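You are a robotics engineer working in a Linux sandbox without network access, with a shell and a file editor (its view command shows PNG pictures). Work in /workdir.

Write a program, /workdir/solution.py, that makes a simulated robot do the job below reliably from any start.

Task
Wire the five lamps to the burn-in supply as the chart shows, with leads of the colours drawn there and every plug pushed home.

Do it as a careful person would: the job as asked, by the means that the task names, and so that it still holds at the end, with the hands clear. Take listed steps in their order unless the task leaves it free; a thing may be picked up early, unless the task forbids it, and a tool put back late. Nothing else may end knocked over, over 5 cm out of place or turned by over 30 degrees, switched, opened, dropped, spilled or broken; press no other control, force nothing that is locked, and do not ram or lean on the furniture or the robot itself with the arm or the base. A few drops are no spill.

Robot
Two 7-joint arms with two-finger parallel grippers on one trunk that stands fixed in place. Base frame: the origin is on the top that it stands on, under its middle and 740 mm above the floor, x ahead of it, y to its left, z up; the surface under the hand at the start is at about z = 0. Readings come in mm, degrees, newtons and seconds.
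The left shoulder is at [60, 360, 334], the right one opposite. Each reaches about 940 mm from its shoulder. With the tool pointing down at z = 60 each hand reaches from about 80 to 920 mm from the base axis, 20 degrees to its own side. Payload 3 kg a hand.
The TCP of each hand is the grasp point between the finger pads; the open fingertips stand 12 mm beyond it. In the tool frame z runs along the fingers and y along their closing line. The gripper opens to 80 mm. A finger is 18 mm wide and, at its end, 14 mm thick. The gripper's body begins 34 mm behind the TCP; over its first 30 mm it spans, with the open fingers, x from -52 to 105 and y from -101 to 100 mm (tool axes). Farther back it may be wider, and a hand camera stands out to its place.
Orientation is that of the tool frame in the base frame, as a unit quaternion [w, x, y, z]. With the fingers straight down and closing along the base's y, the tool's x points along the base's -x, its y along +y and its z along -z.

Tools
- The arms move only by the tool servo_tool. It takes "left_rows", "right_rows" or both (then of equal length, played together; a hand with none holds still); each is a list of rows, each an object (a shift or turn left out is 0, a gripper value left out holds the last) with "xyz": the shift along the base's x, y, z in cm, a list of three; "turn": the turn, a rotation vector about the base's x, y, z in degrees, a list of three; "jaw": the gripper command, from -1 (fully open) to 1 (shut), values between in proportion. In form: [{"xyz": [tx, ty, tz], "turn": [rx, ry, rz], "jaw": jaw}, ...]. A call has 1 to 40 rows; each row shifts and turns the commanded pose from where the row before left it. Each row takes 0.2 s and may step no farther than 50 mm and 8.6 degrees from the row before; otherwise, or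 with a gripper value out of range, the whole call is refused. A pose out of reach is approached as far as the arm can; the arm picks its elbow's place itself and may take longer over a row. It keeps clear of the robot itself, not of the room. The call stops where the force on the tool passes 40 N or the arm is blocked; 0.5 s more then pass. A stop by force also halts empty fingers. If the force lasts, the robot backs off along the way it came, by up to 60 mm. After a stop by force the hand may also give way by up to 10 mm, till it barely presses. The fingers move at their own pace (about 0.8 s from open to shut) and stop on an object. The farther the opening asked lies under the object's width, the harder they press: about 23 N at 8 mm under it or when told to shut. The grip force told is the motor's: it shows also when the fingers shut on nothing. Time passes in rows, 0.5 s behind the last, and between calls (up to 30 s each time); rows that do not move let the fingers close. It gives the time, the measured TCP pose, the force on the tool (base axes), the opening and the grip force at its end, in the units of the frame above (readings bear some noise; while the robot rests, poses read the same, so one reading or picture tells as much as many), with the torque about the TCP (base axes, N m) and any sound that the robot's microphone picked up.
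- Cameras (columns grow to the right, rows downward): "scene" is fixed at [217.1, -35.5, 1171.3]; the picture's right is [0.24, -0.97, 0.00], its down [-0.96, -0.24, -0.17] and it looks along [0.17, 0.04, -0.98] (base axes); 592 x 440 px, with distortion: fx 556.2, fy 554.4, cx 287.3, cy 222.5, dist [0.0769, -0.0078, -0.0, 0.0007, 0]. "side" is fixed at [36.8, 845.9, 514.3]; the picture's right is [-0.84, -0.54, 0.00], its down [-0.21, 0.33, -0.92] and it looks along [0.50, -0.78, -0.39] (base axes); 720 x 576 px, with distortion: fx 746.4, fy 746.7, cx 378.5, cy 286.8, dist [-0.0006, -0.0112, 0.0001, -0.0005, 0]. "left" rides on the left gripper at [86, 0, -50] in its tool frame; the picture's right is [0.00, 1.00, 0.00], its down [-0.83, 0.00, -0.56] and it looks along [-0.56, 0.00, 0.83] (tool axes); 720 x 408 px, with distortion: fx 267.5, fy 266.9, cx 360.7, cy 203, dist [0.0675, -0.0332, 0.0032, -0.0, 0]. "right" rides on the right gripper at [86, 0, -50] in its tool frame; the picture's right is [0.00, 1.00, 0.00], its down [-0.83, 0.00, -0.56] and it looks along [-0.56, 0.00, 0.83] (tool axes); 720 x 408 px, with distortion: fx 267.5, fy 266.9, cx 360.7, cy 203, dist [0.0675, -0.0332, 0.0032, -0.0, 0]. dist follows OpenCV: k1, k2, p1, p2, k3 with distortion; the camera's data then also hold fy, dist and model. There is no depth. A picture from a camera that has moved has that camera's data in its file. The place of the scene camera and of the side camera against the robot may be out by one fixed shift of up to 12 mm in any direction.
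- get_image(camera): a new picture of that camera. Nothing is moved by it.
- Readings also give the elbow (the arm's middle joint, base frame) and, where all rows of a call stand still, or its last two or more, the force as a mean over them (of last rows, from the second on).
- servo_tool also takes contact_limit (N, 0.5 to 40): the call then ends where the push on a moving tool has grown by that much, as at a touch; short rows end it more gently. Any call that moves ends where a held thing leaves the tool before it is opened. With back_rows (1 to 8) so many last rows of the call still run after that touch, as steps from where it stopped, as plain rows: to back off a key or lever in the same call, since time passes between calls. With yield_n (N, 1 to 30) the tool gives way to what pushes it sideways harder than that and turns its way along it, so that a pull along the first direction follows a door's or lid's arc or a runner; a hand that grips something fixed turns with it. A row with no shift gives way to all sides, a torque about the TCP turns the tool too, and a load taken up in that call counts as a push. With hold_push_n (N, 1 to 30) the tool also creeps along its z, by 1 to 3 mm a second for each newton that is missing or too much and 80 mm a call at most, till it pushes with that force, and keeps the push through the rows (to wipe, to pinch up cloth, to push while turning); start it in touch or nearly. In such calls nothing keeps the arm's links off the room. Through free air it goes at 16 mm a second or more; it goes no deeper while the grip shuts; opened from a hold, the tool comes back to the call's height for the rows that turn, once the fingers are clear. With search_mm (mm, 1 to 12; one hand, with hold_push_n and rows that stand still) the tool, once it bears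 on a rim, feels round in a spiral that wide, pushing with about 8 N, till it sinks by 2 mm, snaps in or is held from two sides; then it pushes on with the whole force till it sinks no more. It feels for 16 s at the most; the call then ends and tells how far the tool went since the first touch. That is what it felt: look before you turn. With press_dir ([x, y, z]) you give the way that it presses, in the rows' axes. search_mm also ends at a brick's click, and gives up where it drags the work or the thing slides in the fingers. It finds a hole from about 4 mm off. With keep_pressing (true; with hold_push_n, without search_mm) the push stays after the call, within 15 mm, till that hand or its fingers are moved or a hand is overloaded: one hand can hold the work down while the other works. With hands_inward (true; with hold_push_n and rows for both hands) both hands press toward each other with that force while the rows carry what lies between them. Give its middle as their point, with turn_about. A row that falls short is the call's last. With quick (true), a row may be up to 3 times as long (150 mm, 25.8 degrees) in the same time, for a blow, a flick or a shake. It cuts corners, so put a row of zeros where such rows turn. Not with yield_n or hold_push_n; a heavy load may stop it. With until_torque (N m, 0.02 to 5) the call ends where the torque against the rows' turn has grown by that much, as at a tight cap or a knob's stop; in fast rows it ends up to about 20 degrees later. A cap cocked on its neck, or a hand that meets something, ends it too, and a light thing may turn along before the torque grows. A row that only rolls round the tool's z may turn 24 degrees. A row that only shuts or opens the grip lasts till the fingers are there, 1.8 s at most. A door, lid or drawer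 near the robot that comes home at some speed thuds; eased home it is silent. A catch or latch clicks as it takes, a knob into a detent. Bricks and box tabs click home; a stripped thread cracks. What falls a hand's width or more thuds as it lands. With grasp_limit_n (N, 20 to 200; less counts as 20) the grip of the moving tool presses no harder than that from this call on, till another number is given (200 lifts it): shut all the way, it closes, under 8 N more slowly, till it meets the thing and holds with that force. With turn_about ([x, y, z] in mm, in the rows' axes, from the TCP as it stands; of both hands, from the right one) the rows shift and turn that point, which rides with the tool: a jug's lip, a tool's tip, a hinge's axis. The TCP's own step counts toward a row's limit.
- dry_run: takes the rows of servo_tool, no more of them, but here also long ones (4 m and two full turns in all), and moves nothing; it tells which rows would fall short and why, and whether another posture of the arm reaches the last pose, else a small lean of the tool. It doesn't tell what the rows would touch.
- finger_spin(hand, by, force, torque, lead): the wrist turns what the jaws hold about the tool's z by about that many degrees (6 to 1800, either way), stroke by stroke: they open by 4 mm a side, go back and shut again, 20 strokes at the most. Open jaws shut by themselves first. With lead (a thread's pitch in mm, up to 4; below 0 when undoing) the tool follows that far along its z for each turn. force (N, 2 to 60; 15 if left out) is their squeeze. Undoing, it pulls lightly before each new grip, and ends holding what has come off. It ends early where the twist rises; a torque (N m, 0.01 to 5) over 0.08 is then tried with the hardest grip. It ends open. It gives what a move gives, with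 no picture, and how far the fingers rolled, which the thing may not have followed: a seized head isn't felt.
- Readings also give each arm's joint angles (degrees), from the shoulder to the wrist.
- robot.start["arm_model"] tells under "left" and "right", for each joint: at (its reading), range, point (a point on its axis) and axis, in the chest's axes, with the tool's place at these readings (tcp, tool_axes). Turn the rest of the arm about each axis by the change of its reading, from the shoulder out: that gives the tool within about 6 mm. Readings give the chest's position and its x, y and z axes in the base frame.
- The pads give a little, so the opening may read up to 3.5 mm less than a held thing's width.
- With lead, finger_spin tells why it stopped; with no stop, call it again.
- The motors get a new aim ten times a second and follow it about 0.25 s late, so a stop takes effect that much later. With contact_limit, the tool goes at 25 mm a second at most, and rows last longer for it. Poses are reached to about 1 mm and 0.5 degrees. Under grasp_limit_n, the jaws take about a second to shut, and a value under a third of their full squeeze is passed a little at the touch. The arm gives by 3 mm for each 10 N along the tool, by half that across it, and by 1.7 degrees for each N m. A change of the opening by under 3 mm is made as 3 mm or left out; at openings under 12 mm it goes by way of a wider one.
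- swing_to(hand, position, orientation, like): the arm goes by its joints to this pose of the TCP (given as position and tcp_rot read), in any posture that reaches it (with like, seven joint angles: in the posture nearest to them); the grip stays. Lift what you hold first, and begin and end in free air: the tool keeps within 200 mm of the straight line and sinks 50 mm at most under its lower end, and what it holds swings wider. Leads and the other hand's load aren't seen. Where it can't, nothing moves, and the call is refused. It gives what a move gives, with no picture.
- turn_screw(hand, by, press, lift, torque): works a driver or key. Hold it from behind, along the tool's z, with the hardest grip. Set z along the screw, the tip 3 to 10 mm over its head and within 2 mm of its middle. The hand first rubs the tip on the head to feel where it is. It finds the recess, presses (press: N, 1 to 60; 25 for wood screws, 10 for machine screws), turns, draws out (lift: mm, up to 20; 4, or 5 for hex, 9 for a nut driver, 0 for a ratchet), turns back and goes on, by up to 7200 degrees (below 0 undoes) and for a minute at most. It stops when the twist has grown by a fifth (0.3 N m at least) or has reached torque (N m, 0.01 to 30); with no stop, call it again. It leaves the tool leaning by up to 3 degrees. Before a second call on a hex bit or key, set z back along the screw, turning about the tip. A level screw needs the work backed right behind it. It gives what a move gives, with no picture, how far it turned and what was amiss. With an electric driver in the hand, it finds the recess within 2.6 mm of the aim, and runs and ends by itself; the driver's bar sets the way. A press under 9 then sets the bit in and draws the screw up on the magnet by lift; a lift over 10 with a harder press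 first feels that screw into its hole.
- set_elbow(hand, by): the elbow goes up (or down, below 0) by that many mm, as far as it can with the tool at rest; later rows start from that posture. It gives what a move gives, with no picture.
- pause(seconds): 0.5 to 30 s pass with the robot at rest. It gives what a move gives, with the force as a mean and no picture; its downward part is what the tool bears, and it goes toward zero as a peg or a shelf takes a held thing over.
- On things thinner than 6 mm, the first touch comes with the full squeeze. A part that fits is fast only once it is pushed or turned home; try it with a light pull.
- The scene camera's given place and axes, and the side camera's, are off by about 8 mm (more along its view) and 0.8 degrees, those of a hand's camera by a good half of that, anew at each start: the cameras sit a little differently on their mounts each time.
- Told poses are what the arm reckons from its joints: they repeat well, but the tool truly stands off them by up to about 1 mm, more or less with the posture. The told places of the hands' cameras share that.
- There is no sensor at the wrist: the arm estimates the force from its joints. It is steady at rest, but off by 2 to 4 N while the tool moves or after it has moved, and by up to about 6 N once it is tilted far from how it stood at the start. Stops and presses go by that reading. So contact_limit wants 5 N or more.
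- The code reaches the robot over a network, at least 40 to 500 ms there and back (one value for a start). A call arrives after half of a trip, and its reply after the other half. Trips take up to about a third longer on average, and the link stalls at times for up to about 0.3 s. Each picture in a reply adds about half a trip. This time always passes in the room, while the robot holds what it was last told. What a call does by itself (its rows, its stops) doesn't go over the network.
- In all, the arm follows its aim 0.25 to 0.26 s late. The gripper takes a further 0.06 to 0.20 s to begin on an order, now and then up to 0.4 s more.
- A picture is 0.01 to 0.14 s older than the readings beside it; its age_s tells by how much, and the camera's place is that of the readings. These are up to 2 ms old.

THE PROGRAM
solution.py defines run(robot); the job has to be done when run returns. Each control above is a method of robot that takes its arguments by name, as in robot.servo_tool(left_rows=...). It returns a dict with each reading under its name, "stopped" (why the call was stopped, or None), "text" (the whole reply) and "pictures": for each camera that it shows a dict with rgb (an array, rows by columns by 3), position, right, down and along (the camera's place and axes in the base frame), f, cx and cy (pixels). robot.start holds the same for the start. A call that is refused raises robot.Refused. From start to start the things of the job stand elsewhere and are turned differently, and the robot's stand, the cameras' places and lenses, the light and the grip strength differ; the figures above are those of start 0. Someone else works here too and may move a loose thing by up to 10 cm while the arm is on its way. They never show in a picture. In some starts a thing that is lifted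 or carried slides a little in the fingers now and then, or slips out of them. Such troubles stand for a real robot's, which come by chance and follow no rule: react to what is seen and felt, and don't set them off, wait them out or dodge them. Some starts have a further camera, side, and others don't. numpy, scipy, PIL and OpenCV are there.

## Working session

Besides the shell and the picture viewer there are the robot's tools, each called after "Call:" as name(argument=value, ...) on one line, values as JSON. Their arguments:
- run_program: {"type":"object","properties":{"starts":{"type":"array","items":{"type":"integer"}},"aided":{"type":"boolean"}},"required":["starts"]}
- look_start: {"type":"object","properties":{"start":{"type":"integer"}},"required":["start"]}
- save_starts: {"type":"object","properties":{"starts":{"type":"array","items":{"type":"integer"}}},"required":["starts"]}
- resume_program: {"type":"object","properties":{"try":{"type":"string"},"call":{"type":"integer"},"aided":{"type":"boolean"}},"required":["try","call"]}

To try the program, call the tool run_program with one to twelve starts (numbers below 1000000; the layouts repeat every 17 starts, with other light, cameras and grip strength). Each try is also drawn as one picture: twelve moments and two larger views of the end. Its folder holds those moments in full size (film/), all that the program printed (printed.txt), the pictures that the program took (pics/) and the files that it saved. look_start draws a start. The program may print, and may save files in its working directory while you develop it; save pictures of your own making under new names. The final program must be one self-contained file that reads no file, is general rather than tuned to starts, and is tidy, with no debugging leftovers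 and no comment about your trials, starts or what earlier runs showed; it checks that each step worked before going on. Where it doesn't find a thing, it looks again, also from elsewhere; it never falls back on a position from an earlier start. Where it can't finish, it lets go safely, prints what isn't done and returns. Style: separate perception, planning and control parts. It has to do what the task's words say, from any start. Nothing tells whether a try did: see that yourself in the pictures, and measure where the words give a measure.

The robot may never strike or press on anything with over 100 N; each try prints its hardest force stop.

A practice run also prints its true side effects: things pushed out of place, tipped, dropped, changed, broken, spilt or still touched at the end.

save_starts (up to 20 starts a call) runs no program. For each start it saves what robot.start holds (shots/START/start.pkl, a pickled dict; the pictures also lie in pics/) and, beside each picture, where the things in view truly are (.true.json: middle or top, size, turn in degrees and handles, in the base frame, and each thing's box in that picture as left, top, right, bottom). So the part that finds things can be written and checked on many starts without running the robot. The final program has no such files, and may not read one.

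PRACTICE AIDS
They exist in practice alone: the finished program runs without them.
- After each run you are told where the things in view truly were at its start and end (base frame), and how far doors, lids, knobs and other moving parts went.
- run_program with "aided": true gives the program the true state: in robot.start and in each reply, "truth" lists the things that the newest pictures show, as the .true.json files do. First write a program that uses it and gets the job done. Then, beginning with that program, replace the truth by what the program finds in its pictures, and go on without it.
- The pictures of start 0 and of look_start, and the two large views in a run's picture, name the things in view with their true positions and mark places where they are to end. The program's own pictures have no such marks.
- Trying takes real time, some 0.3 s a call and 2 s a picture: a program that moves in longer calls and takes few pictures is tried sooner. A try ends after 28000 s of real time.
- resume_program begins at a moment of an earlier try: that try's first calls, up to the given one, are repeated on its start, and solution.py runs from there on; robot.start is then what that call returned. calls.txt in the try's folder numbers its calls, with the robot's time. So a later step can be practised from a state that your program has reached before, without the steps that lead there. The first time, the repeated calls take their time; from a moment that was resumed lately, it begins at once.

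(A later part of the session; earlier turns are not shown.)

```bash
cd /workdir; cat src/30_arms.py; cat src/40_job.py
```

```text
# ----------------------------------------------------------------------------------------------------------------------
# Control
# ----------------------------------------------------------------------------------------------------------------------


class Arms:
    """Moves the hands, keeps their commanded poses and takes their pictures."""

    def __init__(self, robot):
        self.robot = robot
        self.state = robot.start
        self.mounts = {hand: np.zeros(6) for hand in HANDS}
        self.aim, self.aim_axes = {}, {}
        self.heard = Counter()
        for hand in HANDS:
            self.adopt(hand)

    def position(self, hand):
        return np.array(self.state[hand + "_position"], float)

    def axes(self, hand):
        w, x, y, z = self.state[hand + "_tcp_rot"]
        return Rotation.from_quat([x, y, z, w]).as_matrix()

    def opening(self, hand):
        return self.state[hand + "_gripper_width"]

    def force(self, hand):
        return np.linalg.norm(self.state[hand + "_contact_force"])

    def adopt(self, hand):
        """Take the measured pose as the commanded one."""
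        axes = self.axes(hand)
        yaw, pitch, _ = Rotation.from_matrix(axes @ FINGERS_DOWN).as_euler("ZYX", degrees=True)
        self.aim[hand] = wound(hand, Pose(self.position(hand), yaw, pitch))
        self.aim_axes[hand] = axes

    def note(self, reply):
        """Keep a reply's readings, and count the plugs that were heard to snap in or pop out."""
        self.state = reply
        for report in reply["text"].splitlines():
            if report.startswith("heard"):
                self.heard.update(re.findall("snap|pop", report))

    def steps(self, hand, poses, stride, spin):
        """Rows through the poses, each with the pose at which it ends."""
        start, axes, steps = self.aim[hand], self.aim_axes[hand], []
        for goal in poses:
            shift = np.asarray(goal.xyz, float) - start.xyz
            yaw, pitch = goal.yaw - start.yaw, goal.pitch - start.pitch
            count = int(np.ceil(max(np.linalg.norm(shift) / stride, np.hypot(yaw, pitch) / spin, 1e-6)))
            for part in np.arange(1, count + 1) / count:
                pose = Pose(start.xyz + part * shift, start.yaw + part * yaw, start.pitch + part * pitch)
                rotation = Rotation.from_matrix(pose.axes @ axes.T).as_rotvec(degrees=True)
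                rows = int(np.linalg.norm(rotation) / (spin + 0.5)) + 1
                row = {"xyz": (shift / count / rows / 10).tolist(), "turn": (rotation / rows).tolist()}
                steps += [(row, pose)] * rows
                axes = pose.axes
            start = goal
        return steps

    def reaches(self, hand, rows):
        """Whether the arm could go through the rows. Ways too long to be tried out pass."""
        try:
            return "fall short" not in self.robot.dry_run(**{hand + "_rows": rows})["text"]
        except self.robot.Refused:
            return True

    def can(self, hand, *poses):
        """Whether the arm could go through the poses from where it is."""
        return self.reaches(hand, [row for row, _ in self.steps(hand, poses, 150.0, 32.0)[:40]])

    def move(self, hand, *poses, opening=None, stride=40.0, spin=8.0, rest=1, **options):
        """Go through the poses. Tells whether the hand got there without being stopped."""
        steps = self.steps(hand, poses, stride, spin)
        steps += [({"xyz": [0, 0, 0]}, poses[-1] if poses else self.aim[hand])] * rest
        jaw = {} if opening is None else {"jaw": 1 - opening / 40.0}
        for first in range(0, len(steps), 40):
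            batch = steps[first:first + 40]
            self.note(self.robot.servo_tool(**{hand + "_rows": [{**row, **jaw} for row, _ in batch]}, **options))
            goal, text = batch[-1][1], self.state["text"]
            if self.state["stopped"] or "out of reach" in text or "is now the measured" in text:
                self.adopt(hand)
                return False
            self.aim[hand], self.aim_axes[hand] = goal, goal.axes
        if np.linalg.norm(self.position(hand) - self.aim[hand].xyz) > 3 and self.force(hand) < 5:
            self.adopt(hand)
        return True

    def shut(self, hand):
        """Shut the fingers, in small steps at a plug's width so that they don't strike one that cannot give way."""
        widths = [width for width in (21.0, 17.5, 14.0) if width < self.opening(hand) - 3] + [0.0] * 4
        self.note(self.robot.servo_tool(**{hand + "_rows": [{"jaw": 1 - width / 40.0} for width in widths]}))
        if self.state["stopped"]:
            self.adopt(hand)

    def press(self, hand, direction, force, *poses, **options):
        """Push with a force along a direction, while going through the poses."""
        self.move(hand, *poses, hold_push_n=force, press_dir=direction.tolist(), **options)
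        self.adopt(hand)

    def shed(self, hand):
        """Raise the open hand upright and roll it to both sides, so that a cable lying over a finger slides off."""
        self.move(hand, *ascent(hand, self.aim[hand]._replace(pitch=0.0), TRAVEL_HEIGHT + 20), opening=80)
        rolls = [8.0] * 6 + [0.0] * 4 + [-8.0] * 12 + [0.0] * 4 + [8.0] * 6
        rows = [{"turn": (roll * heading(self.aim[hand].yaw)).tolist()} for roll in rolls]
        if self.reaches(hand, rows):
            self.note(self.robot.servo_tool(**{hand + "_rows": rows}))
            self.adopt(hand)

    def way_to(self, hand, goal):
        """Poses that lead up, over everything on the table and down to a goal."""
        start, goal = self.aim[hand], wound(hand, goal)
        up, down = (ascent(hand, pose, max(pose.xyz[2], TRAVEL_HEIGHT)) for pose in (start, goal))
        return [*up, *arc(hand, up[-1], down[-1]), *down[-2::-1], goal]

    def travel(self, hand, goal, opening=None):
        """Take an empty hand to a pose; from a fresh posture if it falls short."""
        self.park(other(hand))
        if self.move(hand, *self.way_to(hand, goal), opening=opening):
            return True
        self.park(hand)
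        return self.move(hand, *self.way_to(hand, goal), opening=opening)

    def park(self, hand):
        """Swing an arm out to its own side, elbow up."""
        side = SIDE[hand]
        place = Pose(np.array([170.0, 770.0 * side, 560.0]), 30.0 * side)
        if np.linalg.norm(self.aim[hand].xyz - place.xyz) < 10:
            return
        if self.aim[hand].xyz[2] < TRAVEL_HEIGHT + 10:
            self.move(hand, *ascent(hand, self.aim[hand], TRAVEL_HEIGHT + 20))
        x, y, z, w = Rotation.from_matrix(place.axes).as_quat()
        try:
            self.note(self.robot.swing_to(hand=hand, position=place.xyz.tolist(), orientation=[w, x, y, z],
                                          like=[-75, -25, 0, 110, 0, 95, -45]))
            self.adopt(hand)
        except self.robot.Refused:
            self.move(hand, *self.way_to(hand, place))

    def raise_elbow(self, hand):
        with suppress(self.robot.Refused):
            self.note(self.robot.set_elbow(hand=hand, by=300))

    def look(self, hand):
        picture = self.robot.get_image(camera=hand)["pictures"][hand]
        return View(picture, self.mounts[hand])


class GiveUp(Exception):
    """The job cannot go on."""


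class Job:
    """Runs the work: look, take a plug, push it home, check, and so on till all ten are in."""

    def __init__(self, robot):
        self.arms = Arms(robot)
        self.plan = None
        self.last_hand = "left"
        self.jammed = None          # the lead whose plug has just failed to go home in the supply
        self.doubts = {}            # the ends that were not seen to be home at the last look, with their gaps
        self.redone = []            # the ends that were pulled out again because pressing did not bring them home
        self.pressed = Counter()    # how often each end was pressed again since it went in

    def view_from(self, hand, pose):
        self.arms.travel(hand, pose, opening=80)
        return self.arms.look(hand)

    def study(self):
        """Find and read the chart, find the supply, and fit both cameras to it."""
        chart, wiring = self.study_chart()
        supply, supplies = self.find_supply(), {}
        for hand in HANDS:
            self.arms.mounts[hand], supplies[hand] = self.calibrate(hand, supply)
            self.last_hand = hand
        self.plan = Planner(supplies, chart, wiring)

    def study_chart(self):
        for pose in (pose_at(400, 340, 380, 0, -22), pose_at(330, 250, 400, 0, -15), pose_at(450, 450, 380, 0, -22),
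                     pose_at(380, 0, 400, 0, -22), pose_at(330, -200, 400, -20, -22)):
            view = self.view_from("left", pose)
            chart = find_chart(view)
            wiring = chart and read_chart(view, chart)
            if wiring:
                return chart, wiring
        raise GiveUp("the chart could not be read")

    def find_supply(self):
        for pose in (pose_at(430, 0, 380, 0, 15), pose_at(430, -150, 400, 0, 10), pose_at(520, 150, 420, 0, 10)):
            supply = find_supply(self.view_from("left", pose))
            if supply:
                return supply
        raise GiveUp("the supply was not found")

    def calibrate(self, hand, supply):
        """Picture the sockets from several sides. Gives the camera's mount and the supply's frame for this hand."""
        pictures, side = [], SIDE[hand]
        self.arms.travel(hand, Pose(supply.world([-50, -40 * side, TRAVEL_HEIGHT]), supply.yaw), opening=80)
        for views in (((-50, 0, 175, 0, -15), (-40, 70, 150, -35, -10), (-55, 0, 90, 0, 0), (-50, -60, 150, 10, -10)),
                      ((-70, -30, 120, 0, -10), (-30, -90, 170, 20, -5), (-40, 20, 140, -20, 0))):
            for x, y, z, yaw, pitch in views:
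                pose = Pose(supply.world([x, y * side, z]), supply.yaw + yaw * side, pitch)
                while reach_margin(hand, pose) < 15:
                    pose = pose.shifted(-10 * side * supply.axes[:, 1])
                self.arms.move(hand, pose)
                pictures.append(self.arms.look(hand).picture)
            result = calibrate(pictures, supply)
            if result:
                return result
        raise GiveUp("the supply's sockets were not found")

    def survey(self, wide=False):
        """Map the table in front of the supply and on both sides of it."""
        maps = []
        for hand in (self.last_hand, other(self.last_hand)):
            maps += [TableMap(self.view_from(hand, pose), low, high, 1.5, self.plan.solids())
                     for pose, low, high in self.plan.lookouts(hand, not maps, wide)]
            self.arms.park(hand)
        return Scene(maps, self.plan.supply)

    def close_look(self, hold, exact):
        """The hold as it shows from the hand's present place, or None."""
        hand, place = hold.hand, self.arms.aim[hold.hand].xyz
        table = TableMap(self.arms.look(hand), place - 120, place + 120, 0.8, self.plan.solids(),
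                         PLUG_RADIUS if hold.plug else CABLE_RADIUS)
        scene = Scene([table], self.plan.supply)
        if not hold.plug:
            return self.plan.pinch(scene, hold.colour, hand, hold.place, hold.yaw, hold.pose.pitch)
        plug = min(scene.plugs_of(hold.colour), key=lambda plug: np.linalg.norm(plug.xyz - hold.place), default=None)
        return plug and self.plan.grasp(scene, plug, hand, exact)

    def aim_at(self, hold, exact):
        """Hover over a hold and look at it again from close by. Gives the hold as it is seen now, or None.

        A lead that has eluded the hand more than once is pulled out of its tangle by a poor hold too.
        """
        arms, hand = self.arms, hold.hand
        bold = not exact and self.plan.elusive(hold.colour)
        worst = max(hold.cost, FAIR_GRASP) + 1 if exact else WORST_GRASP
        if not arms.travel(hand, hold.pose.at_height(LOOK_HEIGHT), opening=80):
            return None
        for _ in range(3):
            hover, seen = arms.aim[hand], self.close_look(hold, exact)
            if not seen or abs(seen.pose.yaw - hover.yaw) > 60:
                return hold if bold else None
            if seen.cost > worst and not bold:
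                return None
            hold = seen._replace(ahead=hold.ahead)
            if np.linalg.norm((hold.pose.xyz - hover.xyz)[:2]) < 30 and abs(hold.pose.yaw - hover.yaw) < 15:
                return hold
            if not arms.move(hand, hold.pose.at_height(LOOK_HEIGHT)):
                return None
        return None

    def touch_down(self, hand, pose):
        """Go down to a pose gently, and stay just short of what the fingers meet on the way."""
        self.arms.move(hand, pose.shifted(6.5 * UP), contact_limit=8)
        if not self.arms.move(hand, pose, contact_limit=6, stride=0.5):
            self.arms.move(hand, self.arms.aim[hand].shifted(1.2 * UP))

    def shut_on(self, hold):
        """Lower the fingers round a hold and shut them; for a cable, which may arch, also higher up.

        Tells whether they hold what they should.
        """
        arms, hand = self.arms, hold.hand
        if arms.move(hand, hold.pose.shifted(65 * UP), hold.pose.shifted(18 * UP), opening=hold.opening, stride=25):
            self.touch_down(hand, hold.pose if hold.plug else hold.pose.shifted(-3.5 * UP))
            arms.shut(hand)
        for _ in range(3):
            if not hold.plug and arms.opening(hand) < CABLE_WIDTHS[0]:
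                arms.move(hand, opening=hold.opening, rest=3)
                arms.move(hand, arms.aim[hand].shifted(16 * UP))
                arms.shut(hand)
        return self.holds(hold) and arms.opening(hand) < (PLUG_WIDTHS if hold.plug else CABLE_WIDTHS)[1]

    def holds(self, hold):
        """Whether the plug or the cable is still between the fingers."""
        return self.arms.opening(hold.hand) > (PLUG_WIDTHS if hold.plug else CABLE_WIDTHS)[0]

    def let_go(self, hand, opening=GRASP_OPENING):
        """Leave what a hand holds on the table."""
        self.arms.move(hand, opening=opening, rest=4)
        self.arms.move(hand, self.arms.aim[hand].shifted(60 * UP), stride=20)
        self.arms.shed(hand)

    def back_off(self, hand):
        """Leave a plug in its socket."""
        self.arms.move(hand, opening=GRASP_OPENING, rest=4)
        clear = self.arms.aim[hand].shifted(-15 * heading(self.arms.aim[hand].yaw))
        self.arms.move(hand, clear, clear.shifted(60 * UP), stride=20)

    def take(self, hold, exact):
        """Take a loose plug or a cable. Gives the hold as taken, or None."""
        self.last_hand = hold.hand
        seen = self.aim_at(hold, exact)
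        if seen and self.shut_on(seen):
            return seen
        if seen:
            self.let_go(hold.hand)
        self.plan.failures.append(hold)
        return None

    def take_seated(self, hold):
        """Take hold of a plug in its socket. Tells whether that worked."""
        self.last_hand = hold.hand
        return self.arms.travel(hold.hand, hold.pose.shifted(65 * UP), opening=hold.opening) and self.shut_on(hold)

    def carry(self, hold, poses):
        """Carry a hold through the poses, gently in case the lead is caught. Tells whether it got there.

        At the end of a high stretch the elbow is raised, or it would stay in the arm's way on the way down.
        """
        self.plan.on_top = hold.colour
        top = max((count for count, pose in enumerate(poses, 1) if pose.xyz[2] > TRAVEL_HEIGHT), default=len(poses))
        if top < len(poses):
            if not self.carry(hold, poses[:top]):
                return False
            self.arms.raise_elbow(hold.hand)
            poses = poses[top:]
        return self.holds(hold) and self.arms.move(hold.hand, *poses, contact_limit=SNAG_FORCE) and self.holds(hold)

    def lay(self, hold, way):
        """Carry a hold along a way that ends on the table, and leave it there. Tells whether it got there.

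        A cable, or a plug that has slid down to its tail, is let go while it still hangs: pressed down,
        it springs up and hooks onto a finger.
        """
        if not way:
            return False
        if not self.holds(hold):
            hold = hold._replace(plug=None)
        end = way[-1].shifted((18 if hold.plug else max(CABLE_DROP, 0.7 * abs(hold.ahead))) * UP)
        if not self.carry(hold, [*(pose for pose in way[:-1] if pose.xyz[2] > end.xyz[2]), end]):
            return False
        if hold.plug:
            self.touch_down(hold.hand, way[-1])
        self.let_go(hold.hand, opening=GRASP_OPENING if hold.plug else 80)
        return True

    def release(self, hand):
        """Lower whatever a hand still holds till it rests on something, and let go."""
        opening = self.arms.opening(hand)
        if CABLE_WIDTHS[0] < opening < GRASP_OPENING - 8:
            height = GRASP_HEIGHT + (CABLE_DROP if opening < CABLE_WIDTHS[1] else 5)
            self.arms.move(hand, self.arms.aim[hand].at_height(height), contact_limit=8)
        self.let_go(hand)

    def put_back(self, hold, way):
        """Bring a lead that is caught back along its way, and press home the plug that it has tugged at."""
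        tugged = "force" in (self.arms.state["stopped"] or "")
        self.plan.failures.append(hold)
        if not self.lay(hold, retraced([hold.pose, *way], self.arms.position(hold.hand))):
            self.release(hold.hand)
        if tugged and (hold.colour, "supply") in self.plan.plugged:
            self.reseat((hold.colour, "supply"))

    def way_down(self, scene, hold):
        """The best way along which the arm can lay down what it holds; empty if there is none."""
        layings = self.plan.layings(hold, self.arms.aim[hold.hand], self.plan.landings(scene, hold.colour))
        for _, landing, way in islice(layings, 24):
            if self.arms.can(hold.hand, *way):
                self.plan.used_spots.append((hold.colour, landing.xyz))
                return way
        return []

    def set_aside(self, scene, hold):
        """Lay a plug that is held before its socket on the table. Where it is caught, try to put it in instead."""
        start, way = self.arms.aim[hold.hand], self.way_down(scene, hold)
        if not self.lay(hold, way):
            self.plan.failures.append(hold)
            back = retraced([start, *way], self.arms.position(hold.hand))
            if not (self.carry(hold, back) and self.plug_in(hold)):
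                self.release(hold.hand)

    def move_lead(self, scene, hold):
        """Lay a lead out afresh, so that a plug of it can be grasped."""
        taken = self.take(hold, exact=False)
        if taken:
            way = self.way_down(scene, taken)
            if not self.lay(taken, way):
                self.put_back(taken, way)

    def rock(self, hand, seat, snaps):
        """Press a plug that jams in its socket's mouth, and tilt it up and down about that till it snaps in."""
        arms, axis = self.arms, heading(seat.yaw)
        mouth = seat.xyz + (PLUG_FRONT + GRASP_BEHIND) * axis - (GRASP_HEIGHT - PLUG_RADIUS) * UP
        for pitch in (0, -7, -14, -21, 0, 7):
            if arms.heard["snap"] == snaps:
                start = arms.aim[hand]
                swing = start._replace(pitch=pitch).axes @ start.axes.T
                tilted = Pose(mouth + swing @ (start.xyz - mouth), start.yaw, pitch)
                arms.press(hand, axis, PUSH_FORCE, tilted, spin=1.5, rest=4)

    def regrip(self, hand, seat):
        """Take a plug that has snapped in anew, and press it fully home: it may sit askew in the fingers.

        The way back is gone twice: the first time takes up what the arm has given under the push.
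        """
        axis = heading(seat.yaw)
        self.arms.move(hand, opening=GRASP_OPENING - 6, rest=2)
        for _ in range(2):
            self.arms.move(hand, seat.shifted(-5 * axis), stride=5)
        self.arms.shut(hand)
        if self.arms.opening(hand) > PLUG_WIDTHS[0]:
            self.arms.press(hand, axis, PUSH_FORCE, rest=6)

    def push_home(self, hold):
        """Feel the held plug into its socket. Tells whether it snapped in."""
        arms, hand = self.arms, hold.hand
        seat = self.plan.seat(hand, hold.colour)
        axis, snaps = heading(seat.yaw), arms.heard["snap"]

        def short():
            return (seat.xyz - arms.position(hand)) @ axis

        for up in (0, 5, -4):
            if not self.carry(hold, [seat.shifted(up * UP - STAND_OFF * axis)]):
                return False
            arms.move(hand, seat.shifted(up * UP - (PIN + 4) * axis), stride=2, contact_limit=6)
            arms.press(hand, axis, PUSH_FORCE - 2, rest=3, search_mm=5)
            if arms.state["stopped"] or short() < 7.5:
                self.rock(hand, seat, snaps)
            if arms.heard["snap"] > snaps:
                self.regrip(hand, seat)
                return True
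            slid = short() < 4
            arms.move(hand, arms.aim[hand].shifted((short() - STAND_OFF) * axis), stride=10)
            if slid:
                break
        return False

    def plug_in(self, hold):
        """Push the held plug home and leave it there. Tells whether that worked."""
        end = (hold.colour, self.plan.next_row(hold.colour))
        if not self.push_home(hold):
            self.jammed = hold.colour if end[1] == "supply" else None
            return False
        self.jammed = None
        self.plan.plugged[end] = hold.hand
        self.pressed[end] = 0
        self.back_off(hold.hand)
        return True

    def way_by(self, hold, spot):
        """The way to a held plug's socket that lays the other plug on a spot: the high one if the arm can go there."""
        self.plan.used_spots.append((hold.colour, spot))
        way = self.plan.carry_way(hold, spot, high=True)
        return way if self.arms.can(hold.hand, *way) else self.plan.carry_way(hold, spot)

    def connect(self, scene, hold, spot):
        """Take a plug, bring it to its socket and push it home."""
        taken = self.take(hold, exact=True)
        if not taken:
            return
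        way = self.plan.carry_way(taken, None) if spot is None else self.way_by(taken, spot)
        if not self.carry(taken, way):
            self.put_back(taken, way)
        elif self.plug_in(taken):
            self.plan.stuck = []
        else:
            self.set_aside(scene, taken)

    def park_anew(self, scene, hold):
        """Lift a lead by the plug that is held before its socket, and lay its other plug elsewhere.

        Tells whether the hand is then back before the socket.
        """
        for _, spot in self.plan.parking(scene, hold):
            if self.arms.can(hold.hand, *self.plan.carry_way(hold, spot)):
                way = self.way_by(hold, spot)
                return self.carry(hold, way) or self.carry(
                    hold, retraced([hold.pose, *way], self.arms.position(hold.hand)))
        return False

    def unplug(self, scene, end):
        """Pull a plug out. A lead that is stuck is laid out afresh and plugged in again; any other is set aside."""
        hold, pops = self.plan.seated_hold(*end, [self.plan.plugged[end]]), self.arms.heard["pop"]
        if self.take_seated(hold):
            hold = hold._replace(pose=hold.pose.shifted(-STAND_OFF * heading(hold.yaw)))
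            self.arms.move(hold.hand, hold.pose, stride=5)
            self.arms.heard["pop"] = pops
            del self.plan.plugged[end]
            afresh = hold.colour in self.plan.stuck and end[1] == "supply" and self.park_anew(scene, hold)
            if afresh and self.plug_in(hold):
                self.plan.stuck = []
            else:
                self.set_aside(scene, hold._replace(pose=hold.pose.at_height(GRASP_HEIGHT)))
        else:
            self.plan.failures.append(hold)
            self.leave_socket(hold, end)

    def clear_socket(self, scene):
        """Take down a finished lead that hangs before the socket where a plug jammed. Tells whether there was one."""
        jammed, self.jammed = self.jammed, None
        lead = jammed and self.plan.overhang(scene, jammed)
        if lead:
            self.plan.overhangs.append((lead, jammed))
            self.unplug(scene, (lead, "lamp"))
        return bool(lead)

    def leave_socket(self, hold, end):
        """Take the hand away from a socket, noting whether its fingers had found it empty."""
        down = self.arms.position(hold.hand)[2] < hold.pose.xyz[2] + 3
        if down and self.arms.opening(hold.hand) < PLUG_WIDTHS[0]:
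            del self.plan.plugged[end]
        self.back_off(hold.hand)

    def reseat(self, end):
        """Feel whether a plug is still in its socket, and press it home."""
        hold = self.plan.seated_hold(*end)
        if self.take_seated(hold):
            self.arms.press(hold.hand, heading(hold.yaw), PUSH_FORCE, rest=6)
        self.leave_socket(hold, end)

    def doubtful(self):
        """The supply's plugs that are not seen to be home, each with its gap, or with 0 where that doesn't show.

        They are looked at from many sides, past the cables.
        """
        plan, maps = self.plan, []
        hand = plan.inspector()
        supply, (first, *rest) = plan.supplies[hand], plan.inspection(hand)
        self.arms.travel(hand, first, opening=80)
        for pose in (first, *rest):
            self.arms.move(hand, pose)
            maps.append(socket_map(self.arms.look(hand), supply))
        self.last_hand = hand
        gaps = {end: stand_out(maps, supply, plan.socket(*end), end[0]) for end in plan.plugged if end[1] == "supply"}
        usual = np.median([0.0, *(gap for gap in gaps.values() if gap is not None)])
        return {end: 0.0 if gap is None else gap - usual
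                for end, gap in gaps.items() if gap is None or gap > usual + HOME_GAP}

    def inspect(self):
        """Check the plugs, as a tug can ease them out without a sound. Tells whether all ten are home.

        The supply's plugs lie among the cables, so only doubtful ones are pressed again, twice at the most.
        One that still stands far out has a cable pinched behind it, and is pulled out to be put in anew.
        """
        self.arms.heard["pop"] = 0
        self.doubts = self.doubtful()
        for end, gap in self.doubts.items():
            if gap > PINCH_GAP and self.pressed[end] and end not in self.redone:
                self.redone.append(end)
                self.unplug(self.survey(), end)
                self.jammed = None if end in self.plan.plugged else end[0]
                return False
        loose = [end for end, gap in self.doubts.items() if self.pressed[end] < (2 if gap else 1)]
        self.pressed.update(loose)
        for end in loose + [end for end in self.plan.plugged if end[1] == "lamp"]:
            self.reseat(end)
        return not (loose or self.plan.undone() or self.arms.heard["pop"])

    def attempt(self, scene, leads, worst):
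        """Do the most promising task on these leads that the arm can. Tells whether there was one."""
        for _, hold, way, connects, spot in islice(self.plan.tasks(scene, leads, worst), 60):
            if self.arms.can(hold.hand, *self.arms.way_to(hold.hand, hold.pose), *way):
                if connects:
                    self.connect(scene, hold, spot)
                else:
                    self.move_lead(scene, hold)
                return True
        return False

    def step(self):
        """Look at the table and do something for the leads that are due; else free them; else try any lead anew."""
        plan = self.plan
        for wide, worst in ((False, FAIR_GRASP), (True, WORST_GRASP)):
            scene = self.survey(wide)
            if self.clear_socket(scene) or self.attempt(scene, plan.wanted(any_lead=wide), worst):
                return
        end, plan.stuck = plan.to_unplug(scene), plan.wanted()
        if end:
            self.unplug(scene, end)
            return
        plan.stuck, plan.failures = [], plan.failures[-1:]
        if not self.attempt(scene, plan.undone(), WORST_GRASP):
            raise GiveUp("no way was found to take the remaining leads")

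    def work(self):
        self.study()
        for _ in range(MOST_STEPS):
            if self.plan.undone() and not self.arms.heard["pop"]:
                self.step()
            elif self.inspect():
                return
        raise GiveUp("too many attempts failed")

    def withdraw(self):
        """Put down what is still held and take both hands clear."""
        for hand in (self.last_hand, other(self.last_hand)):
            if self.arms.opening(hand) < GRASP_OPENING - 8:
                self.release(hand)
            self.arms.park(hand)


def run(robot):
    job = Job(robot)
    try:
        job.work()
        if job.doubts:
            print("Pressed, but not seen to be home in the supply:", *(colour for colour, _ in job.doubts))
    except (GiveUp, robot.Refused) as trouble:
        print(f"Not done: {trouble}. Leads not known to be wired:", *(job.plan.undone() if job.plan else COLOURS))
    job.withdraw()
```

```bash
cd /workdir; cat src/20_plan.py
```

```text
# ----------------------------------------------------------------------------------------------------------------------
# Planning
# ----------------------------------------------------------------------------------------------------------------------


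class Hold(namedtuple("Hold", "colour hand pose opening cost place yaw plug ahead", defaults=(0.0,))):
    """A hand's hold on what lies at a place, along a yaw: a plug, or a cable with the nearer plug so far ahead."""


class Task(namedtuple("Task", "cost hold way connects spot", defaults=(False, None))):
    """A hold and a way to carry it: to the table, or to a socket, laying the lead's other plug on a spot."""


VARIANTS = sorted((abs(aside) / 20 + abs(skew) / 15, aside, skew)
                  for aside in (0, 8, -8, 16, -16, 25, -25) for skew in (0, 12, -12, 24, -24))
HAND_POINTS = np.vstack([
    lattice(np.linspace(-30, 30, 5), np.linspace(-101, 101, 17), (-34,)),
    lattice((-30, 30), np.linspace(-101, 101, 7), (-70, -135)),
    lattice((-52,), np.linspace(-40, 40, 9), (-36, -70, -110)),
    lattice((55, 80, 105), (-18, 18), (-34, -70)),
    [70 * heading(yaw) - z * UP for yaw in range(0, 360, 45) for z in (170, 250)]])


def hand_clearance(poses, solids, opening=GRASP_OPENING):
    """For each pose, how far the hand stays from the solids."""
    half = opening / 2
    shape = np.vstack([HAND_POINTS, lattice((-9, 9), (-half - 14, -half, half, half + 14), (11, -8)),
                       lattice((-11, 11), (-half - 26, half + 26), (-22,))])
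    points = np.array([shape @ pose.axes.T + pose.xyz for pose in poses]).reshape(-1, len(shape), 3)
    return np.min([solid.clearance(points).min(axis=1) for solid in solids], axis=0)


def from_shoulder(hand, pose):
    """Range, bearing and height of the wrist from the shoulder."""
    offset = pose.xyz - WRIST * pose.axes[:, 2] - SHOULDER * [1, SIDE[hand], 1]
    return np.hypot(*offset[:2]), bearing(offset), offset[2]


def wound(hand, pose):
    """The same pose, with its yaw counted the way round that this wrist can turn."""
    azimuth = from_shoulder(hand, pose)[1]
    return pose._replace(yaw=azimuth + SIDE[hand] * (wrap(SIDE[hand] * (pose.yaw - azimuth) + 45) - 45))


def reach_margin(hand, pose):
    """Roughly by how many mm a pose, and the way down to it, lie within the arm's range."""
    distance, azimuth, height = from_shoulder(hand, pose)
    twist = SIDE[hand] * (wound(hand, pose).yaw - azimuth)
    folded = np.hypot(max(distance - 88, 0), max(height, 0)) - 192
    stretched = 700 - np.hypot(distance - 88, max(abs(height), 150))
    across = np.interp(distance, [450, 650], [85, 72]) + SIDE[hand] * azimuth
    return min(folded, distance - 200, stretched, 2 * (twist + 200), 2 * (105 - twist), 8 * across,
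               4 * (95 - abs(azimuth)))


def aloof(hand, pose, berth):
    """The pose, pushed away from the other arm's shoulder if it lies nearer to it than the berth."""
    away = (pose.xyz - SHOULDER * [1, -SIDE[hand], 1]) * [1, 1, 0]
    return pose.shifted(away * (berth / np.linalg.norm(away) - 1)) if np.linalg.norm(away) < berth else pose


def arc(hand, start, goal):
    """Poses from start to goal that go round the shoulders and not across them."""
    shoulder = SHOULDER * [1, SIDE[hand], 0]
    first, last = (np.array([np.hypot(*(pose.xyz - shoulder)[:2]), bearing(pose.xyz - shoulder), pose.xyz[2],
                             pose.yaw, pose.pitch]) for pose in (start, goal))
    count = int(max(np.linalg.norm(goal.xyz - start.xyz) / 110, abs(goal.yaw - start.yaw) / 31)) + 1
    between = [Pose(shoulder + distance * heading(azimuth) + z * UP, yaw, pitch)
               for distance, azimuth, z, yaw, pitch in np.linspace(first, last, count + 1)[1:-1]]
    return [aloof(hand, pose, LOW_BERTH) for pose in between] + [goal]


def ascent(hand, pose, height):
    """Poses that rise from a pose to a height, bearing away from the other arm's shoulder near the top."""
    clear, z = aloof(hand, pose, HIGH_BERTH), pose.xyz[2]
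    if clear is pose or height <= OVER_LAMPS:
        return [pose.at_height(height)]
    return [pose.at_height(max(OVER_LAMPS, z)), clear.at_height(max(OVER_LAMPS + 60, z)), clear.at_height(height)]


def hoist(hand, pose, height):
    """Poses that lift a whole lead to a height, and on till others that hang on it fall off."""
    rise = ascent(hand, pose, height)
    inward = -heading(from_shoulder(hand, rise[-1])[1])
    tops = [rise[-1].shifted(HOIST * UP + shift * inward) for shift in range(0, 201, 20)]
    return rise + [top for top in tops if reach_margin(hand, top) > 20][:1]


def raised(hand, pose, height):
    """The pose, raised toward a height as far as the arm reaches."""
    higher = (pose.at_height(z) for z in np.arange(height, pose.xyz[2], -20.0))
    return next((top for top in higher if reach_margin(hand, top) > 20), pose)


def retraced(way, place):
    """The poses of a way that come before a place on it, the last one first."""
    gaps = [np.linalg.norm(line(start.xyz, goal.xyz) - place, axis=1).min() for start, goal in zip(way, way[1:])]
    return way[int(np.argmin(gaps or [0]))::-1]


def crowding(pose, opening, marks, beyond=16.0):
    """How many marks lie where the fingers would close, or so far beyond their inner faces."""
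    local = Frame(*pose.xyz[:2], pose.yaw).local(marks)
    return int(((np.abs(local[:, 0]) < 13) & (np.abs(local[:, 1]) < opening / 2 + beyond)).sum())


def grasp_pose(xyz, yaw):
    """The pose in which the fingers stand round a plug that lies at a place."""
    return Pose(np.r_[(xyz - GRASP_BEHIND * heading(yaw))[:2], GRASP_HEIGHT], yaw)


def pinch_pose(xyz, yaw, pitch):
    """The pose in which the fingers' lowest edge stands just over the table at a place."""
    tip = np.array([-8.0 * np.sign(pitch), 0.0, 12.0])
    return Pose(np.r_[xyz[:2], 1.0] - Pose(xyz, yaw, pitch).axes @ tip, yaw, pitch)


def comfort_of(ease):
    """The worth of a place for a plug that the hand can take by so many mm. A plug lands up to 25 mm off its aim."""
    return 2 * np.minimum(ease, 40) + 3 * np.minimum(ease - 25, 0)


def outline(plug):
    """Points along both sides of a plug."""
    along = line(plug.xyz - PLUG_BACK * heading(plug.yaw), plug.xyz + 20 * heading(plug.yaw), 3.0)
    return np.vstack([along + side * heading(plug.yaw + 90) for side in (-5, 5)])


def bend_side(scene, plug):
    """1 where the lead bends round to the plug's left, -1 where to its right."""
    local = Frame(*plug.xyz[:2], plug.yaw).local(scene.cable_of(plug))
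    steps = np.diff(local[:, :2], axis=0)
    if len(steps) < 40:
        return np.sign(np.median(Frame(*plug.xyz[:2], plug.yaw).local(scene.marks[plug.colour])[:, 1]))
    return -np.sign(np.sum(wrap(np.diff([bearing(step) for step in steps]))[20:45]))


class Planner:
    """Chooses what to take hold of and where to put it."""

    def __init__(self, supplies, chart, wiring):
        self.supplies, self.wiring = supplies, wiring
        self.supply = supplies["left"]
        self.fixed = supply_solids(self.supply) + [chart_solid(chart)] + ROBOT_SOLIDS
        self.in_socket = {end: Solid(self.supply.world(self.socket(*end) + box((-42, -9, -9), (0, 9, 9))))
                          for end in product(COLOURS, SOCKETS)}
        self.plugged = {}       # the ends that are home, as (colour, row), in order, with the hand that put each in
        self.failures = []      # the holds that went wrong
        self.used_spots = []    # where leads were laid, as (colour, place)
        self.on_top = None      # the lead that was moved last
        self.stuck = []         # the leads that are being freed
        self.overhangs = []     # pairs of leads, the first of which was found hanging before the other's socket

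    def socket(self, colour, row):
        return SOCKETS[row][self.wiring[colour][row]]

    def solids(self):
        return self.fixed + [self.in_socket[end] for end in self.plugged]

    def next_row(self, colour):
        return "lamp" if (colour, "supply") in self.plugged else "supply"

    def undone(self):
        return [colour for colour in COLOURS if any((colour, row) not in self.plugged for row in SOCKETS)]

    def blockers(self, colour):
        """The other leads whose supply sockets are still empty and lie under this one's finished loop."""
        first, last = sorted(self.wiring[colour].values())
        return [lead for lead in COLOURS if lead != colour and (lead, "supply") not in self.plugged
                and (first <= self.wiring[lead]["supply"] <= last or (colour, lead) in self.overhangs)]

    def overhang(self, scene, colour):
        """The finished lead whose loop hangs right before this one's supply socket, or None."""
        foot = self.supply.world(self.socket(colour, "supply") * [0, 1, 0] + PLUG_RADIUS * UP)
        gaps = {lead: scene.tree([lead]).query(foot, 4)[0][-1] for lead in COLOURS if lead not in self.undone()}
        return min((lead for lead in gaps if gaps[lead] < 30), key=gaps.get, default=None)

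    def waits(self, colour):
        """0 if a lead could be wired straight through, 1 if it would wait for others that can, else 2."""
        filled, blockers = {colour}, self.blockers(colour)
        for _ in COLOURS:
            filled |= {lead for lead in COLOURS if filled.issuperset(self.blockers(lead))}
        return bool(blockers) + (not filled.issuperset(blockers))

    def begun(self):
        """The leads that have one end plugged in."""
        return [colour for colour in self.undone() if self.anchor(colour) is not None]

    def awaited(self):
        """The leads that those which are begun have to wait for, directly or not."""
        leads = set(self.begun())
        for _ in COLOURS:
            leads |= {lead for colour in leads for lead in self.blockers(colour)}
        return [colour for colour in COLOURS if colour in leads and colour not in self.begun()]

    def wanted(self, any_lead=False):
        """The leads to choose from now.

        A lamp's cable would hang in the way of the supply sockets under it, so these are filled first.
        Apart from that, a lead that is begun is finished before others are.
        """
        ready = [colour for colour in self.begun() if self.next_row(colour) == "supply" or not self.blockers(colour)]
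        free = [colour for colour in self.undone() if colour not in self.begun()]
        stuck = [colour for colour in self.undone() if colour in self.stuck]
        return stuck or ready or (free if any_lead else self.awaited() or free)

    def delay(self, scene, colour):
        """The cost of doing this lead before the others. Leads that lie waiting get tangled, so few should."""
        if colour in self.begun():
            return -6.0 * (colour == self.on_top)
        x, y, _ = self.supply.local(scene.marks[colour]).T
        in_the_way = np.sum((x > -170) & (x < 0) & (np.abs(y) < 215)) > 60
        crossed = scene.touches(colour, [lead for lead in self.undone() if lead != colour], 6.0)
        aside = bool(self.begun()) and colour not in self.awaited()
        waiting = self.waits(colour) * (1.5 + 3 * bool(self.begun()) + 1.5 * crossed)
        return waiting + 5 * aside - 6 * in_the_way - 4 * (colour == self.on_top)

    def to_unplug(self, scene):
        """The end to pull out where no lead can be taken, or None: the last one laid over them, then their own."""
        def reluctance(end):
            hold = self.seated_hold(*end, [self.plugged[end]])
            return self.bad_luck(hold.hand, hold.place), hold.colour not in self.stuck

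        leads = self.wanted()
        ends = [(colour, row) for colour, row in reversed(self.plugged)
                if (row == "lamp" or (colour, "lamp") not in self.plugged)
                and (colour in leads or scene.touches(colour, leads, 25.0))]
        return min(ends, key=reluctance, default=None)

    def anchor(self, colour):
        """Where the cable leaves the lead's plugged end, or None."""
        for row in SOCKETS:
            if (colour, row) in self.plugged:
                return self.supply.world(self.socket(colour, row) - [PLUG_FRONT + PLUG_END, 0, 0])
        return None

    def seat(self, hand, colour, back=0.0, up=0.0, row=None):
        """The hand's pose with a plug of the lead home, the next one if no row is given; or so far back and up."""
        offset = [-PLUG_FRONT - GRASP_BEHIND - back, 0, GRASP_HEIGHT - PLUG_RADIUS + up]
        supply = self.supplies[hand]
        return Pose(supply.world(self.socket(colour, row or self.next_row(colour)) + offset), supply.yaw)

    def seated_hold(self, colour, row, hands=HANDS):
        """A hold on a plug that is in its socket, by that one of the hands which reaches it best."""
        hand = max(hands, key=lambda hand: reach_margin(hand, self.seat(hand, colour, STAND_OFF, row=row)))
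        pose = self.seat(hand, colour, back=4.0, row=row)
        return Hold(colour, hand, pose, GRASP_OPENING, 0.0, pose.xyz, pose.yaw, Plug(colour, pose.xyz, pose.yaw, 1.0))

    def hands_for(self, colour):
        """The hands that reach the lead's next socket."""
        return [hand for hand in HANDS if reach_margin(hand, self.seat(hand, colour, STAND_OFF)) > 0]

    def lookouts(self, hand, front, wide):
        """Poses from which a hand surveys its side of the table, each with the corners of the patch that it maps."""
        (x, y, _), side = self.supply.origin, SIDE[hand]
        stops = [(pose_at(x - 60, y, 380, 0, 25), (60, x + 60), 0, 420)] if front else []
        stops.append((pose_at(x + 50, y + 350 * side, 380, -90 * side, 20), (100, 730), 390, 240))
        if wide:
            stops.append((pose_at(x + 260, y + 250 * side, 380, 0, 25), (x, 780), 250, 300))
            stops.append((pose_at(x + 50, y + 560 * side, 380, -90 * side, 25), (60, 730), 570, 160))
        return [(pose, (near, y + out * side - half), (far, y + out * side + half))
                for pose, (near, far), out, half in stops]

    def inspection(self, hand):
        """Poses from which a hand sees the supply's plugs from above and close by."""
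        supply = self.supplies[hand]
        return [Pose(supply.world([46 + 18 * (-1) ** count, SIDE[hand] * y, INSPECTION_HEIGHT]), supply.yaw, 10)
                for count, y in enumerate(range(-150, 151, 50))]

    def inspector(self):
        """The hand that reaches these poses better."""
        return max(HANDS, key=lambda hand: min(reach_margin(hand, pose) for pose in self.inspection(hand)))

    def bad_luck(self, hand, place):
        """How often a hold near this place has failed."""
        return sum((1.0 if hand == hold.hand else 0.5) for hold in self.failures
                   if np.linalg.norm((hold.place - place)[:2]) < 15)

    def elusive(self, colour):
        """Whether most of the last holds that failed were on this lead."""
        return sum(hold.colour == colour for hold in self.failures[-3:]) >= 2

    def times_laid(self, colour, spot, last=0):
< truncated lines 284-285 >
...and np.linalg.norm(spot - old) < 100 for lead, old in self.used_spots[-last:])

    def ease(self, poses, hands, opening=GRASP_OPENING):
        """For each pose, by roughly how many mm the best of the hands can take it."""
        reach = [max(reach_margin(hand, pose) for hand in hands) for pose in poses]
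        return np.minimum(reach, hand_clearance(poses, self.solids(), opening) - CLEARANCE)

    def hold_at(self, scene, colour, hand, square, place, plug=None, exact=False):
        """The best hold on what lies at a place, or None.

        Where the square pose has no room, wide-open fingers come down askew or off to a side, and turn it or draw it
        along as they shut. A cable that they would catch together with a plug makes that hold a poor one.
        """
        solids, best = self.solids(), None
        if reach_margin(hand, square) < -30 or hand_clearance([square], solids)[0] < -35:
            return None
        bodies = np.vstack([NOWHERE] + [outline(neighbour) for neighbour in scene.plugs if neighbour is not plug])
        own = scene.marks[colour]
        marks = np.vstack([scene.others(colour), own[np.abs(Frame(*place[:2], square.yaw).local(own)[:, 1]) > 12]])
        for cost, aside, skew in VARIANTS:
            if best and best.cost < cost or exact and cost > 1.25:
                break
            yaw = square.yaw + skew
            pose = wound(hand, square._replace(yaw=yaw).shifted(aside * heading(yaw + 90)))
            opening = min(GRASP_OPENING + 2 * abs(aside) + abs(skew) / 3, 79)
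            reach = reach_margin(hand, pose)
            if reach < 0 or crowding(pose, opening, bodies):
                continue
            room = hand_clearance([pose], solids, opening)[0] - CLEARANCE
            if room > 0:
                clutter = crowding(pose, opening, marks)
                catches = crowding(pose, opening, marks, 6.0) > 15
                cost += min(clutter / 5, 3) + 2 * catches if plug else clutter / 3
                cost += max(0, 1 - reach / 50) + max(0, 0.5 - room / 20)
                if not best or cost < best.cost:
                    best = Hold(colour, hand, pose, opening, cost, place, square.yaw, plug)
        return best and best._replace(cost=best.cost + 3 * self.bad_luck(hand, place))

    def grasp(self, scene, plug, hand, exact):
        """The best hold on a plug, or None. One that is to push the plug home has to be exact."""
        hold = self.hold_at(scene, plug.colour, hand, grasp_pose(plug.xyz, plug.yaw), plug.xyz, plug, exact)
        return hold and hold._replace(cost=hold.cost + 4 * (1 - plug.score))

    def pinch(self, scene, colour, hand, near, yaw, pitch):
        """The best hold on a lead's cable where it passes nearest to a place, or None."""
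        piece = scene.piece(colour, near)
        if not piece:
            return None
        middle, along, blur = piece
        hold = self.hold_at(scene, colour, hand, pinch_pose(middle, yaw + wrap(2 * (along - yaw)) / 2, pitch), middle)
        return hold and hold._replace(cost=hold.cost + 1 + abs(pitch) / 25 + 4 * max(0, blur - 0.15))

    def grasps(self, scene, colour):
        """Holds on a lead's loose plugs that the same hand can then push home, the best first."""
        free, holds = self.anchor(colour) is None, []
        for plug in scene.plugs_of(colour)[:2 if free else 1]:
            against_bend = free and bend_side(scene, plug) * self.socket(colour, "supply")[1] < 0
            options = [self.grasp(scene, plug, hand, True) for hand in self.hands_for(colour)]
            holds += [hold._replace(cost=hold.cost + 0.5 * against_bend) for hold in options if hold]
        return sorted(holds, key=lambda hold: hold.cost)

    def free_lane(self, lane):
        """Whether a lead can lie along these points: on the open table and clear of what stands on it."""
        points = lane * [1, 1, 0] + PLUG_RADIUS * UP
        return (on_open_table(self.supply, points, 60.0).all() and WORK_AREA.clearance(points).max() < 0
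                and min(solid.clearance(points).min() for solid in self.fixed) > 20)

    def hanging_pose(self, spot):
        """The hand's pose that hangs a lead's free plug over a spot."""
        return Pose(np.r_[spot[:2] + HANG_BEHIND * heading(self.supply.yaw)[:2], HANG_HEIGHT], self.supply.yaw)

    def parking(self, scene, hold):
        """A few costs and spots for the free plug of a lead whose other one goes to the supply, the best first.

        The cable is laid nearly taut, as a slack one curls up and draws the plug back.
        """
        socket = self.socket(hold.colour, "supply") * [0, 1, 0] + PLUG_RADIUS * UP
        tail, front = self.supply.world(socket + [[-38, 0, 0], [-120, 0, 0]])
        marks, side = cKDTree(scene.others(hold.colour)), bend_side(scene, hold.plug)
        plugs = scene.other_plugs(hold.colour)
        loose = scene.tree(colour for colour in self.undone() if colour != hold.colour)
        loops = scene.tree(colour for colour in COLOURS if colour not in self.undone())
        blockers = [self.socket(lead, "supply")[1] - socket[1] for lead in self.blockers(hold.colour)]
        ranked = []
        for angle, length in product(np.arange(60.0, 301.0, 2.5), np.arange(240.0, 341.0, 25.0)):
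            spot = tail + length * heading(self.supply.yaw + angle)
            lane, way = line(spot, front), heading(bearing(spot - front))
            if reach_margin(hold.hand, self.hanging_pose(spot)) < 0 or not self.free_lane(lane):
                continue
            landings = [grasp_pose(spot - short * way - 14 * self.supply.axes[:, 0], bearing(way))
                        for short in (10, 28, 46)]
            comfort = comfort_of(self.ease(landings, HANDS)).mean()
            room = np.minimum(marks.query([pose.xyz for pose in landings])[0], 60)
            natural, used = side * np.sin(np.radians(angle)) > 0, self.times_laid(hold.colour, spot)
            covers, tangles = loose.query(lane)[0].min() < 15, np.sum(loops.query(lane)[0] < 30)
            passes = sum(offset * np.sin(np.radians(angle)) > 0 for offset in blockers)
            worth = (comfort + room.mean() + min(plugs.query(lane)[0].min(), 50) + 10 * natural + 0.5 * length
                     - 60 * used - (180 if blockers else 15) * covers - 6 * tangles - 30 * passes
                     - 25 * np.sum(room[:2] < 20))
            ranked.append((max(0, 340 - worth) / 60 - worth / 1000, spot))
        return sorted(ranked, key=lambda pair: pair[0])[:16:4]

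    def round_supply(self, hand, start, goal, high=False):
        """Poses from start to goal that lead a hanging lead past the supply's front and not over it.

        The high way keeps the start's height till it is over the goal, so that the lead passes over the wired ones.
        """
        ends, poses = self.supply.local([start.xyz, goal.xyz]), []
        for y in np.array([-1.0, 1.0]) * np.sign(ends[1, 1] - ends[0, 1]) * SUPPLY_BERTH[1]:
            part = (y - ends[0, 1]) / (ends[1, 1] - ends[0, 1] or np.inf)
            x, _, z = ends[0] + part * (ends[1] - ends[0])
            if 0 < part < 1 and x > SUPPLY_BERTH[0]:
                corner = self.supply.world([SUPPLY_BERTH[0], y, min(z, HANG_HEIGHT)])
                poses.append(Pose(corner, start.yaw + part * (goal.yaw - start.yaw), start.pitch))
        stops = [start, *(pose for pose in poses if reach_margin(hand, pose) > 0), goal]
        way = [pose for leg in zip(stops, stops[1:]) for pose in arc(hand, *leg)]
        return [*(raised(hand, pose, start.xyz[2]) for pose in way), goal] if high else way

    def carry_way(self, hold, spot, high=False):
        """Poses that bring a held plug over its socket, laying the other one on the spot, if any, on the way."""
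        hand, over = hold.hand, self.seat(hold.hand, hold.colour, STAND_OFF, 60)
        if spot is None:
            top = hold.pose.at_height(130)
            return [top, *self.round_supply(hand, top, over)]
        rise, hanging = hoist(hand, hold.pose, HANG_HEIGHT), self.hanging_pose(spot)
        down = hanging.at_height(HANG_HEIGHT - 80)
        return [*rise, *self.round_supply(hand, rise[-1], hanging, high), down, *arc(hand, down, over)]

    def connections(self, scene, colour, worst):
        """Tasks that take a plug of this lead to its socket, the best first."""
        tasks = []
        for hold in (hold for hold in self.grasps(scene, colour) if hold.cost < worst):
            spots = (self.parking(scene, hold) or [(4.0, None)]) if self.anchor(colour) is None else [(0.0, None)]
            for cost, spot in spots:
                way, seat = self.carry_way(hold, spot), self.seat(hold.hand, colour, STAND_OFF)
                if hand_clearance(way, self.fixed).min() > 0:
                    tasks.append(Task(hold.cost + cost, hold, [*way, seat], True, spot))
        return sorted(tasks, key=lambda task: task.cost)

    def handles(self, scene, colour):
        """Holds by which a lead can be laid elsewhere: on a loose plug, or on the cable near one."""
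        free = self.anchor(colour) is None
        holds = [self.grasp(scene, plug, hand, False)
                 for plug in scene.plugs_of(colour)[:2 if free else 1] for hand in HANDS]
        for piece in filter(None, (scene.piece(colour, place) for place in thinned(scene.marks[colour], 16.0))):
            middle, yaw, _ = piece
            length, yaw = min((scene.length_to_plug(colour, middle, way), way) for way in (yaw, yaw + 180))
            doubt = length > CABLE_LENGTH * 0.6
            if length < 45 or length > 160 and not free:
                continue
            for hand, sign, pitch in product(HANDS, (1, -1), PINCH_PITCHES):
                hold = self.pinch(scene, colour, hand, middle, yaw + 90 - 90 * sign, pitch)
                if hold:
                    holds.append(hold._replace(ahead=sign * (60.0 if doubt else length),
                                               cost=hold.cost + (3 if doubt else length / 100)))
        return sorted(filter(None, holds), key=lambda hold: hold.cost)

    def landings(self, scene, colour):
        """Poses in which a loose plug of this lead would lie well to be grasped, each with its worth."""
        anchor = self.anchor(colour)
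        if anchor is None:
            poses = [pose_at(x, y, PLUG_RADIUS, yaw) for x in range(200, 551, 50)
                     for y in range(-600, 601, 50) for yaw in range(-180, 180, 30)]
            roots = [pose.xyz - 300 * heading(pose.yaw) for pose in poses]
        else:
            tail = anchor * [1, 1, 0] + PLUG_RADIUS * UP
            front = self.supply.world([-120, self.supply.local(tail)[1], PLUG_RADIUS])
            spots = [tail + length * heading(self.supply.yaw + angle)
                     for angle in range(60, 301, 10) for length in (320, 280, 240)]
            poses, roots = [Pose(spot, bearing(spot - front)) for spot in spots], [front] * len(spots)
        ease = self.ease([grasp_pose(pose.xyz, pose.yaw) for pose in poses], self.hands_for(colour))
        marks, plugs, found = cKDTree(scene.others(colour)), scene.other_plugs(colour), []
        for pose, root, margin in zip(poses, roots, ease):
            lane = line(pose.xyz, root)
            if margin > 0 and scene.seen(pose.xyz[None])[0] and self.free_lane(lane):
                gaps = marks.query(lane)[0]
                found.append((comfort_of(margin) + 1.5 * min(gaps[0], 50) + min(plugs.query(lane)[0].min(), 40)
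                              - 2 * (gaps < 15).sum() - 50 * (gaps[0] < 25) - 40 * self.times_laid(colour, pose.xyz)
                              + 0.3 * min(0, 480 - np.abs(lane[:, 1]).max()), pose))
        return found

    def laying_way(self, hold, start, landing):
        """Poses that lift a hold and lay the lead out so that its nearer plug comes down at the landing; or none."""
        hand, slack, way = hold.hand, abs(hold.ahead), heading(landing.yaw)
        place = landing.xyz - max(slack - CABLE_RECOIL, 0) * way
        yaw = landing.yaw + 180 * (hold.ahead < 0)
        goal = wound(hand, pose_at(*place[:2], hold.pose.xyz[2] + 1, yaw, hold.pose.pitch))
        dangling = goal.shifted(0.9 * max(slack - 60, 0) * way + max(slack, 40) * UP)
        anchor = self.anchor(hold.colour)
        if anchor is None:
            height = max(HANG_HEIGHT - slack, dangling.xyz[2])
            over = dangling.shifted(-0.8 * (height - dangling.xyz[2]) * way).at_height(height)
        else:
            over = dangling.at_height(max(dangling.xyz[2], TOW_HEIGHT))
        if min(reach_margin(hand, pose) for pose in (over, dangling, goal)) < 10:
            return []
        rise = (hoist if anchor is None else ascent)(hand, start, max(over.xyz[2], start.xyz[2] + 60))
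        poses = [*rise, *self.round_supply(hand, rise[-1], over, anchor is None), *arc(hand, over, dangling), goal]
        if anchor is not None:
            tether = max(CABLE_LENGTH - slack - 20, np.linalg.norm(start.xyz - anchor) + 15)
            if max(np.linalg.norm(pose.xyz - anchor) for pose in poses) > tether:
                return []
        return poses if hand_clearance(poses[1:], self.solids()).min() > 0 else []

    def layings(self, hold, start, landings):
        """Landings with the ways to them, the best first."""
        def worth(entry):
            value, pose = entry
            twist = wound(hold.hand, pose._replace(yaw=pose.yaw + 180 * (hold.ahead < 0))).yaw - start.yaw
            return value - 0.05 * np.linalg.norm(pose.xyz - start.xyz) - 0.15 * abs(twist)

        for entry in sorted(landings, key=worth, reverse=True):
            way = self.laying_way(hold, start, entry[1])
            if way:
                yield worth(entry), entry[1], way

    def moves(self, scene, colour, worst):
        """Tasks that lay this lead out afresh, the best first; none to a place that it keeps springing back from."""
        holds = [hold for hold in self.handles(scene, colour) if hold.cost < worst + 1]
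        landings = [(worth, pose) for worth, pose in (self.landings(scene, colour) if holds else [])
                    if self.times_laid(colour, pose.xyz, MOST_REPEATS) < MOST_REPEATS]
        for first in range(0, min(len(holds), 48), 12):
            options = [(25 * hold.cost - worth, Task(hold.cost + MOVING_COST, hold, way))
                       for hold in holds[first:first + 12]
                       for worth, _, way in islice(self.layings(hold, hold.pose, landings), 2)]
            yield from (task for _, task in sorted(options, key=lambda option: option[0]))

    def tasks(self, scene, leads, worst):
        """What can be done with these leads now, the most promising first."""
        def ranked(colour):
            delay = self.delay(scene, colour)
            for task in chain(self.connections(scene, colour, worst), self.moves(scene, colour, worst)):
                yield task._replace(cost=task.cost + delay)

        return merge(*map(ranked, leads), key=lambda task: task.cost)
```

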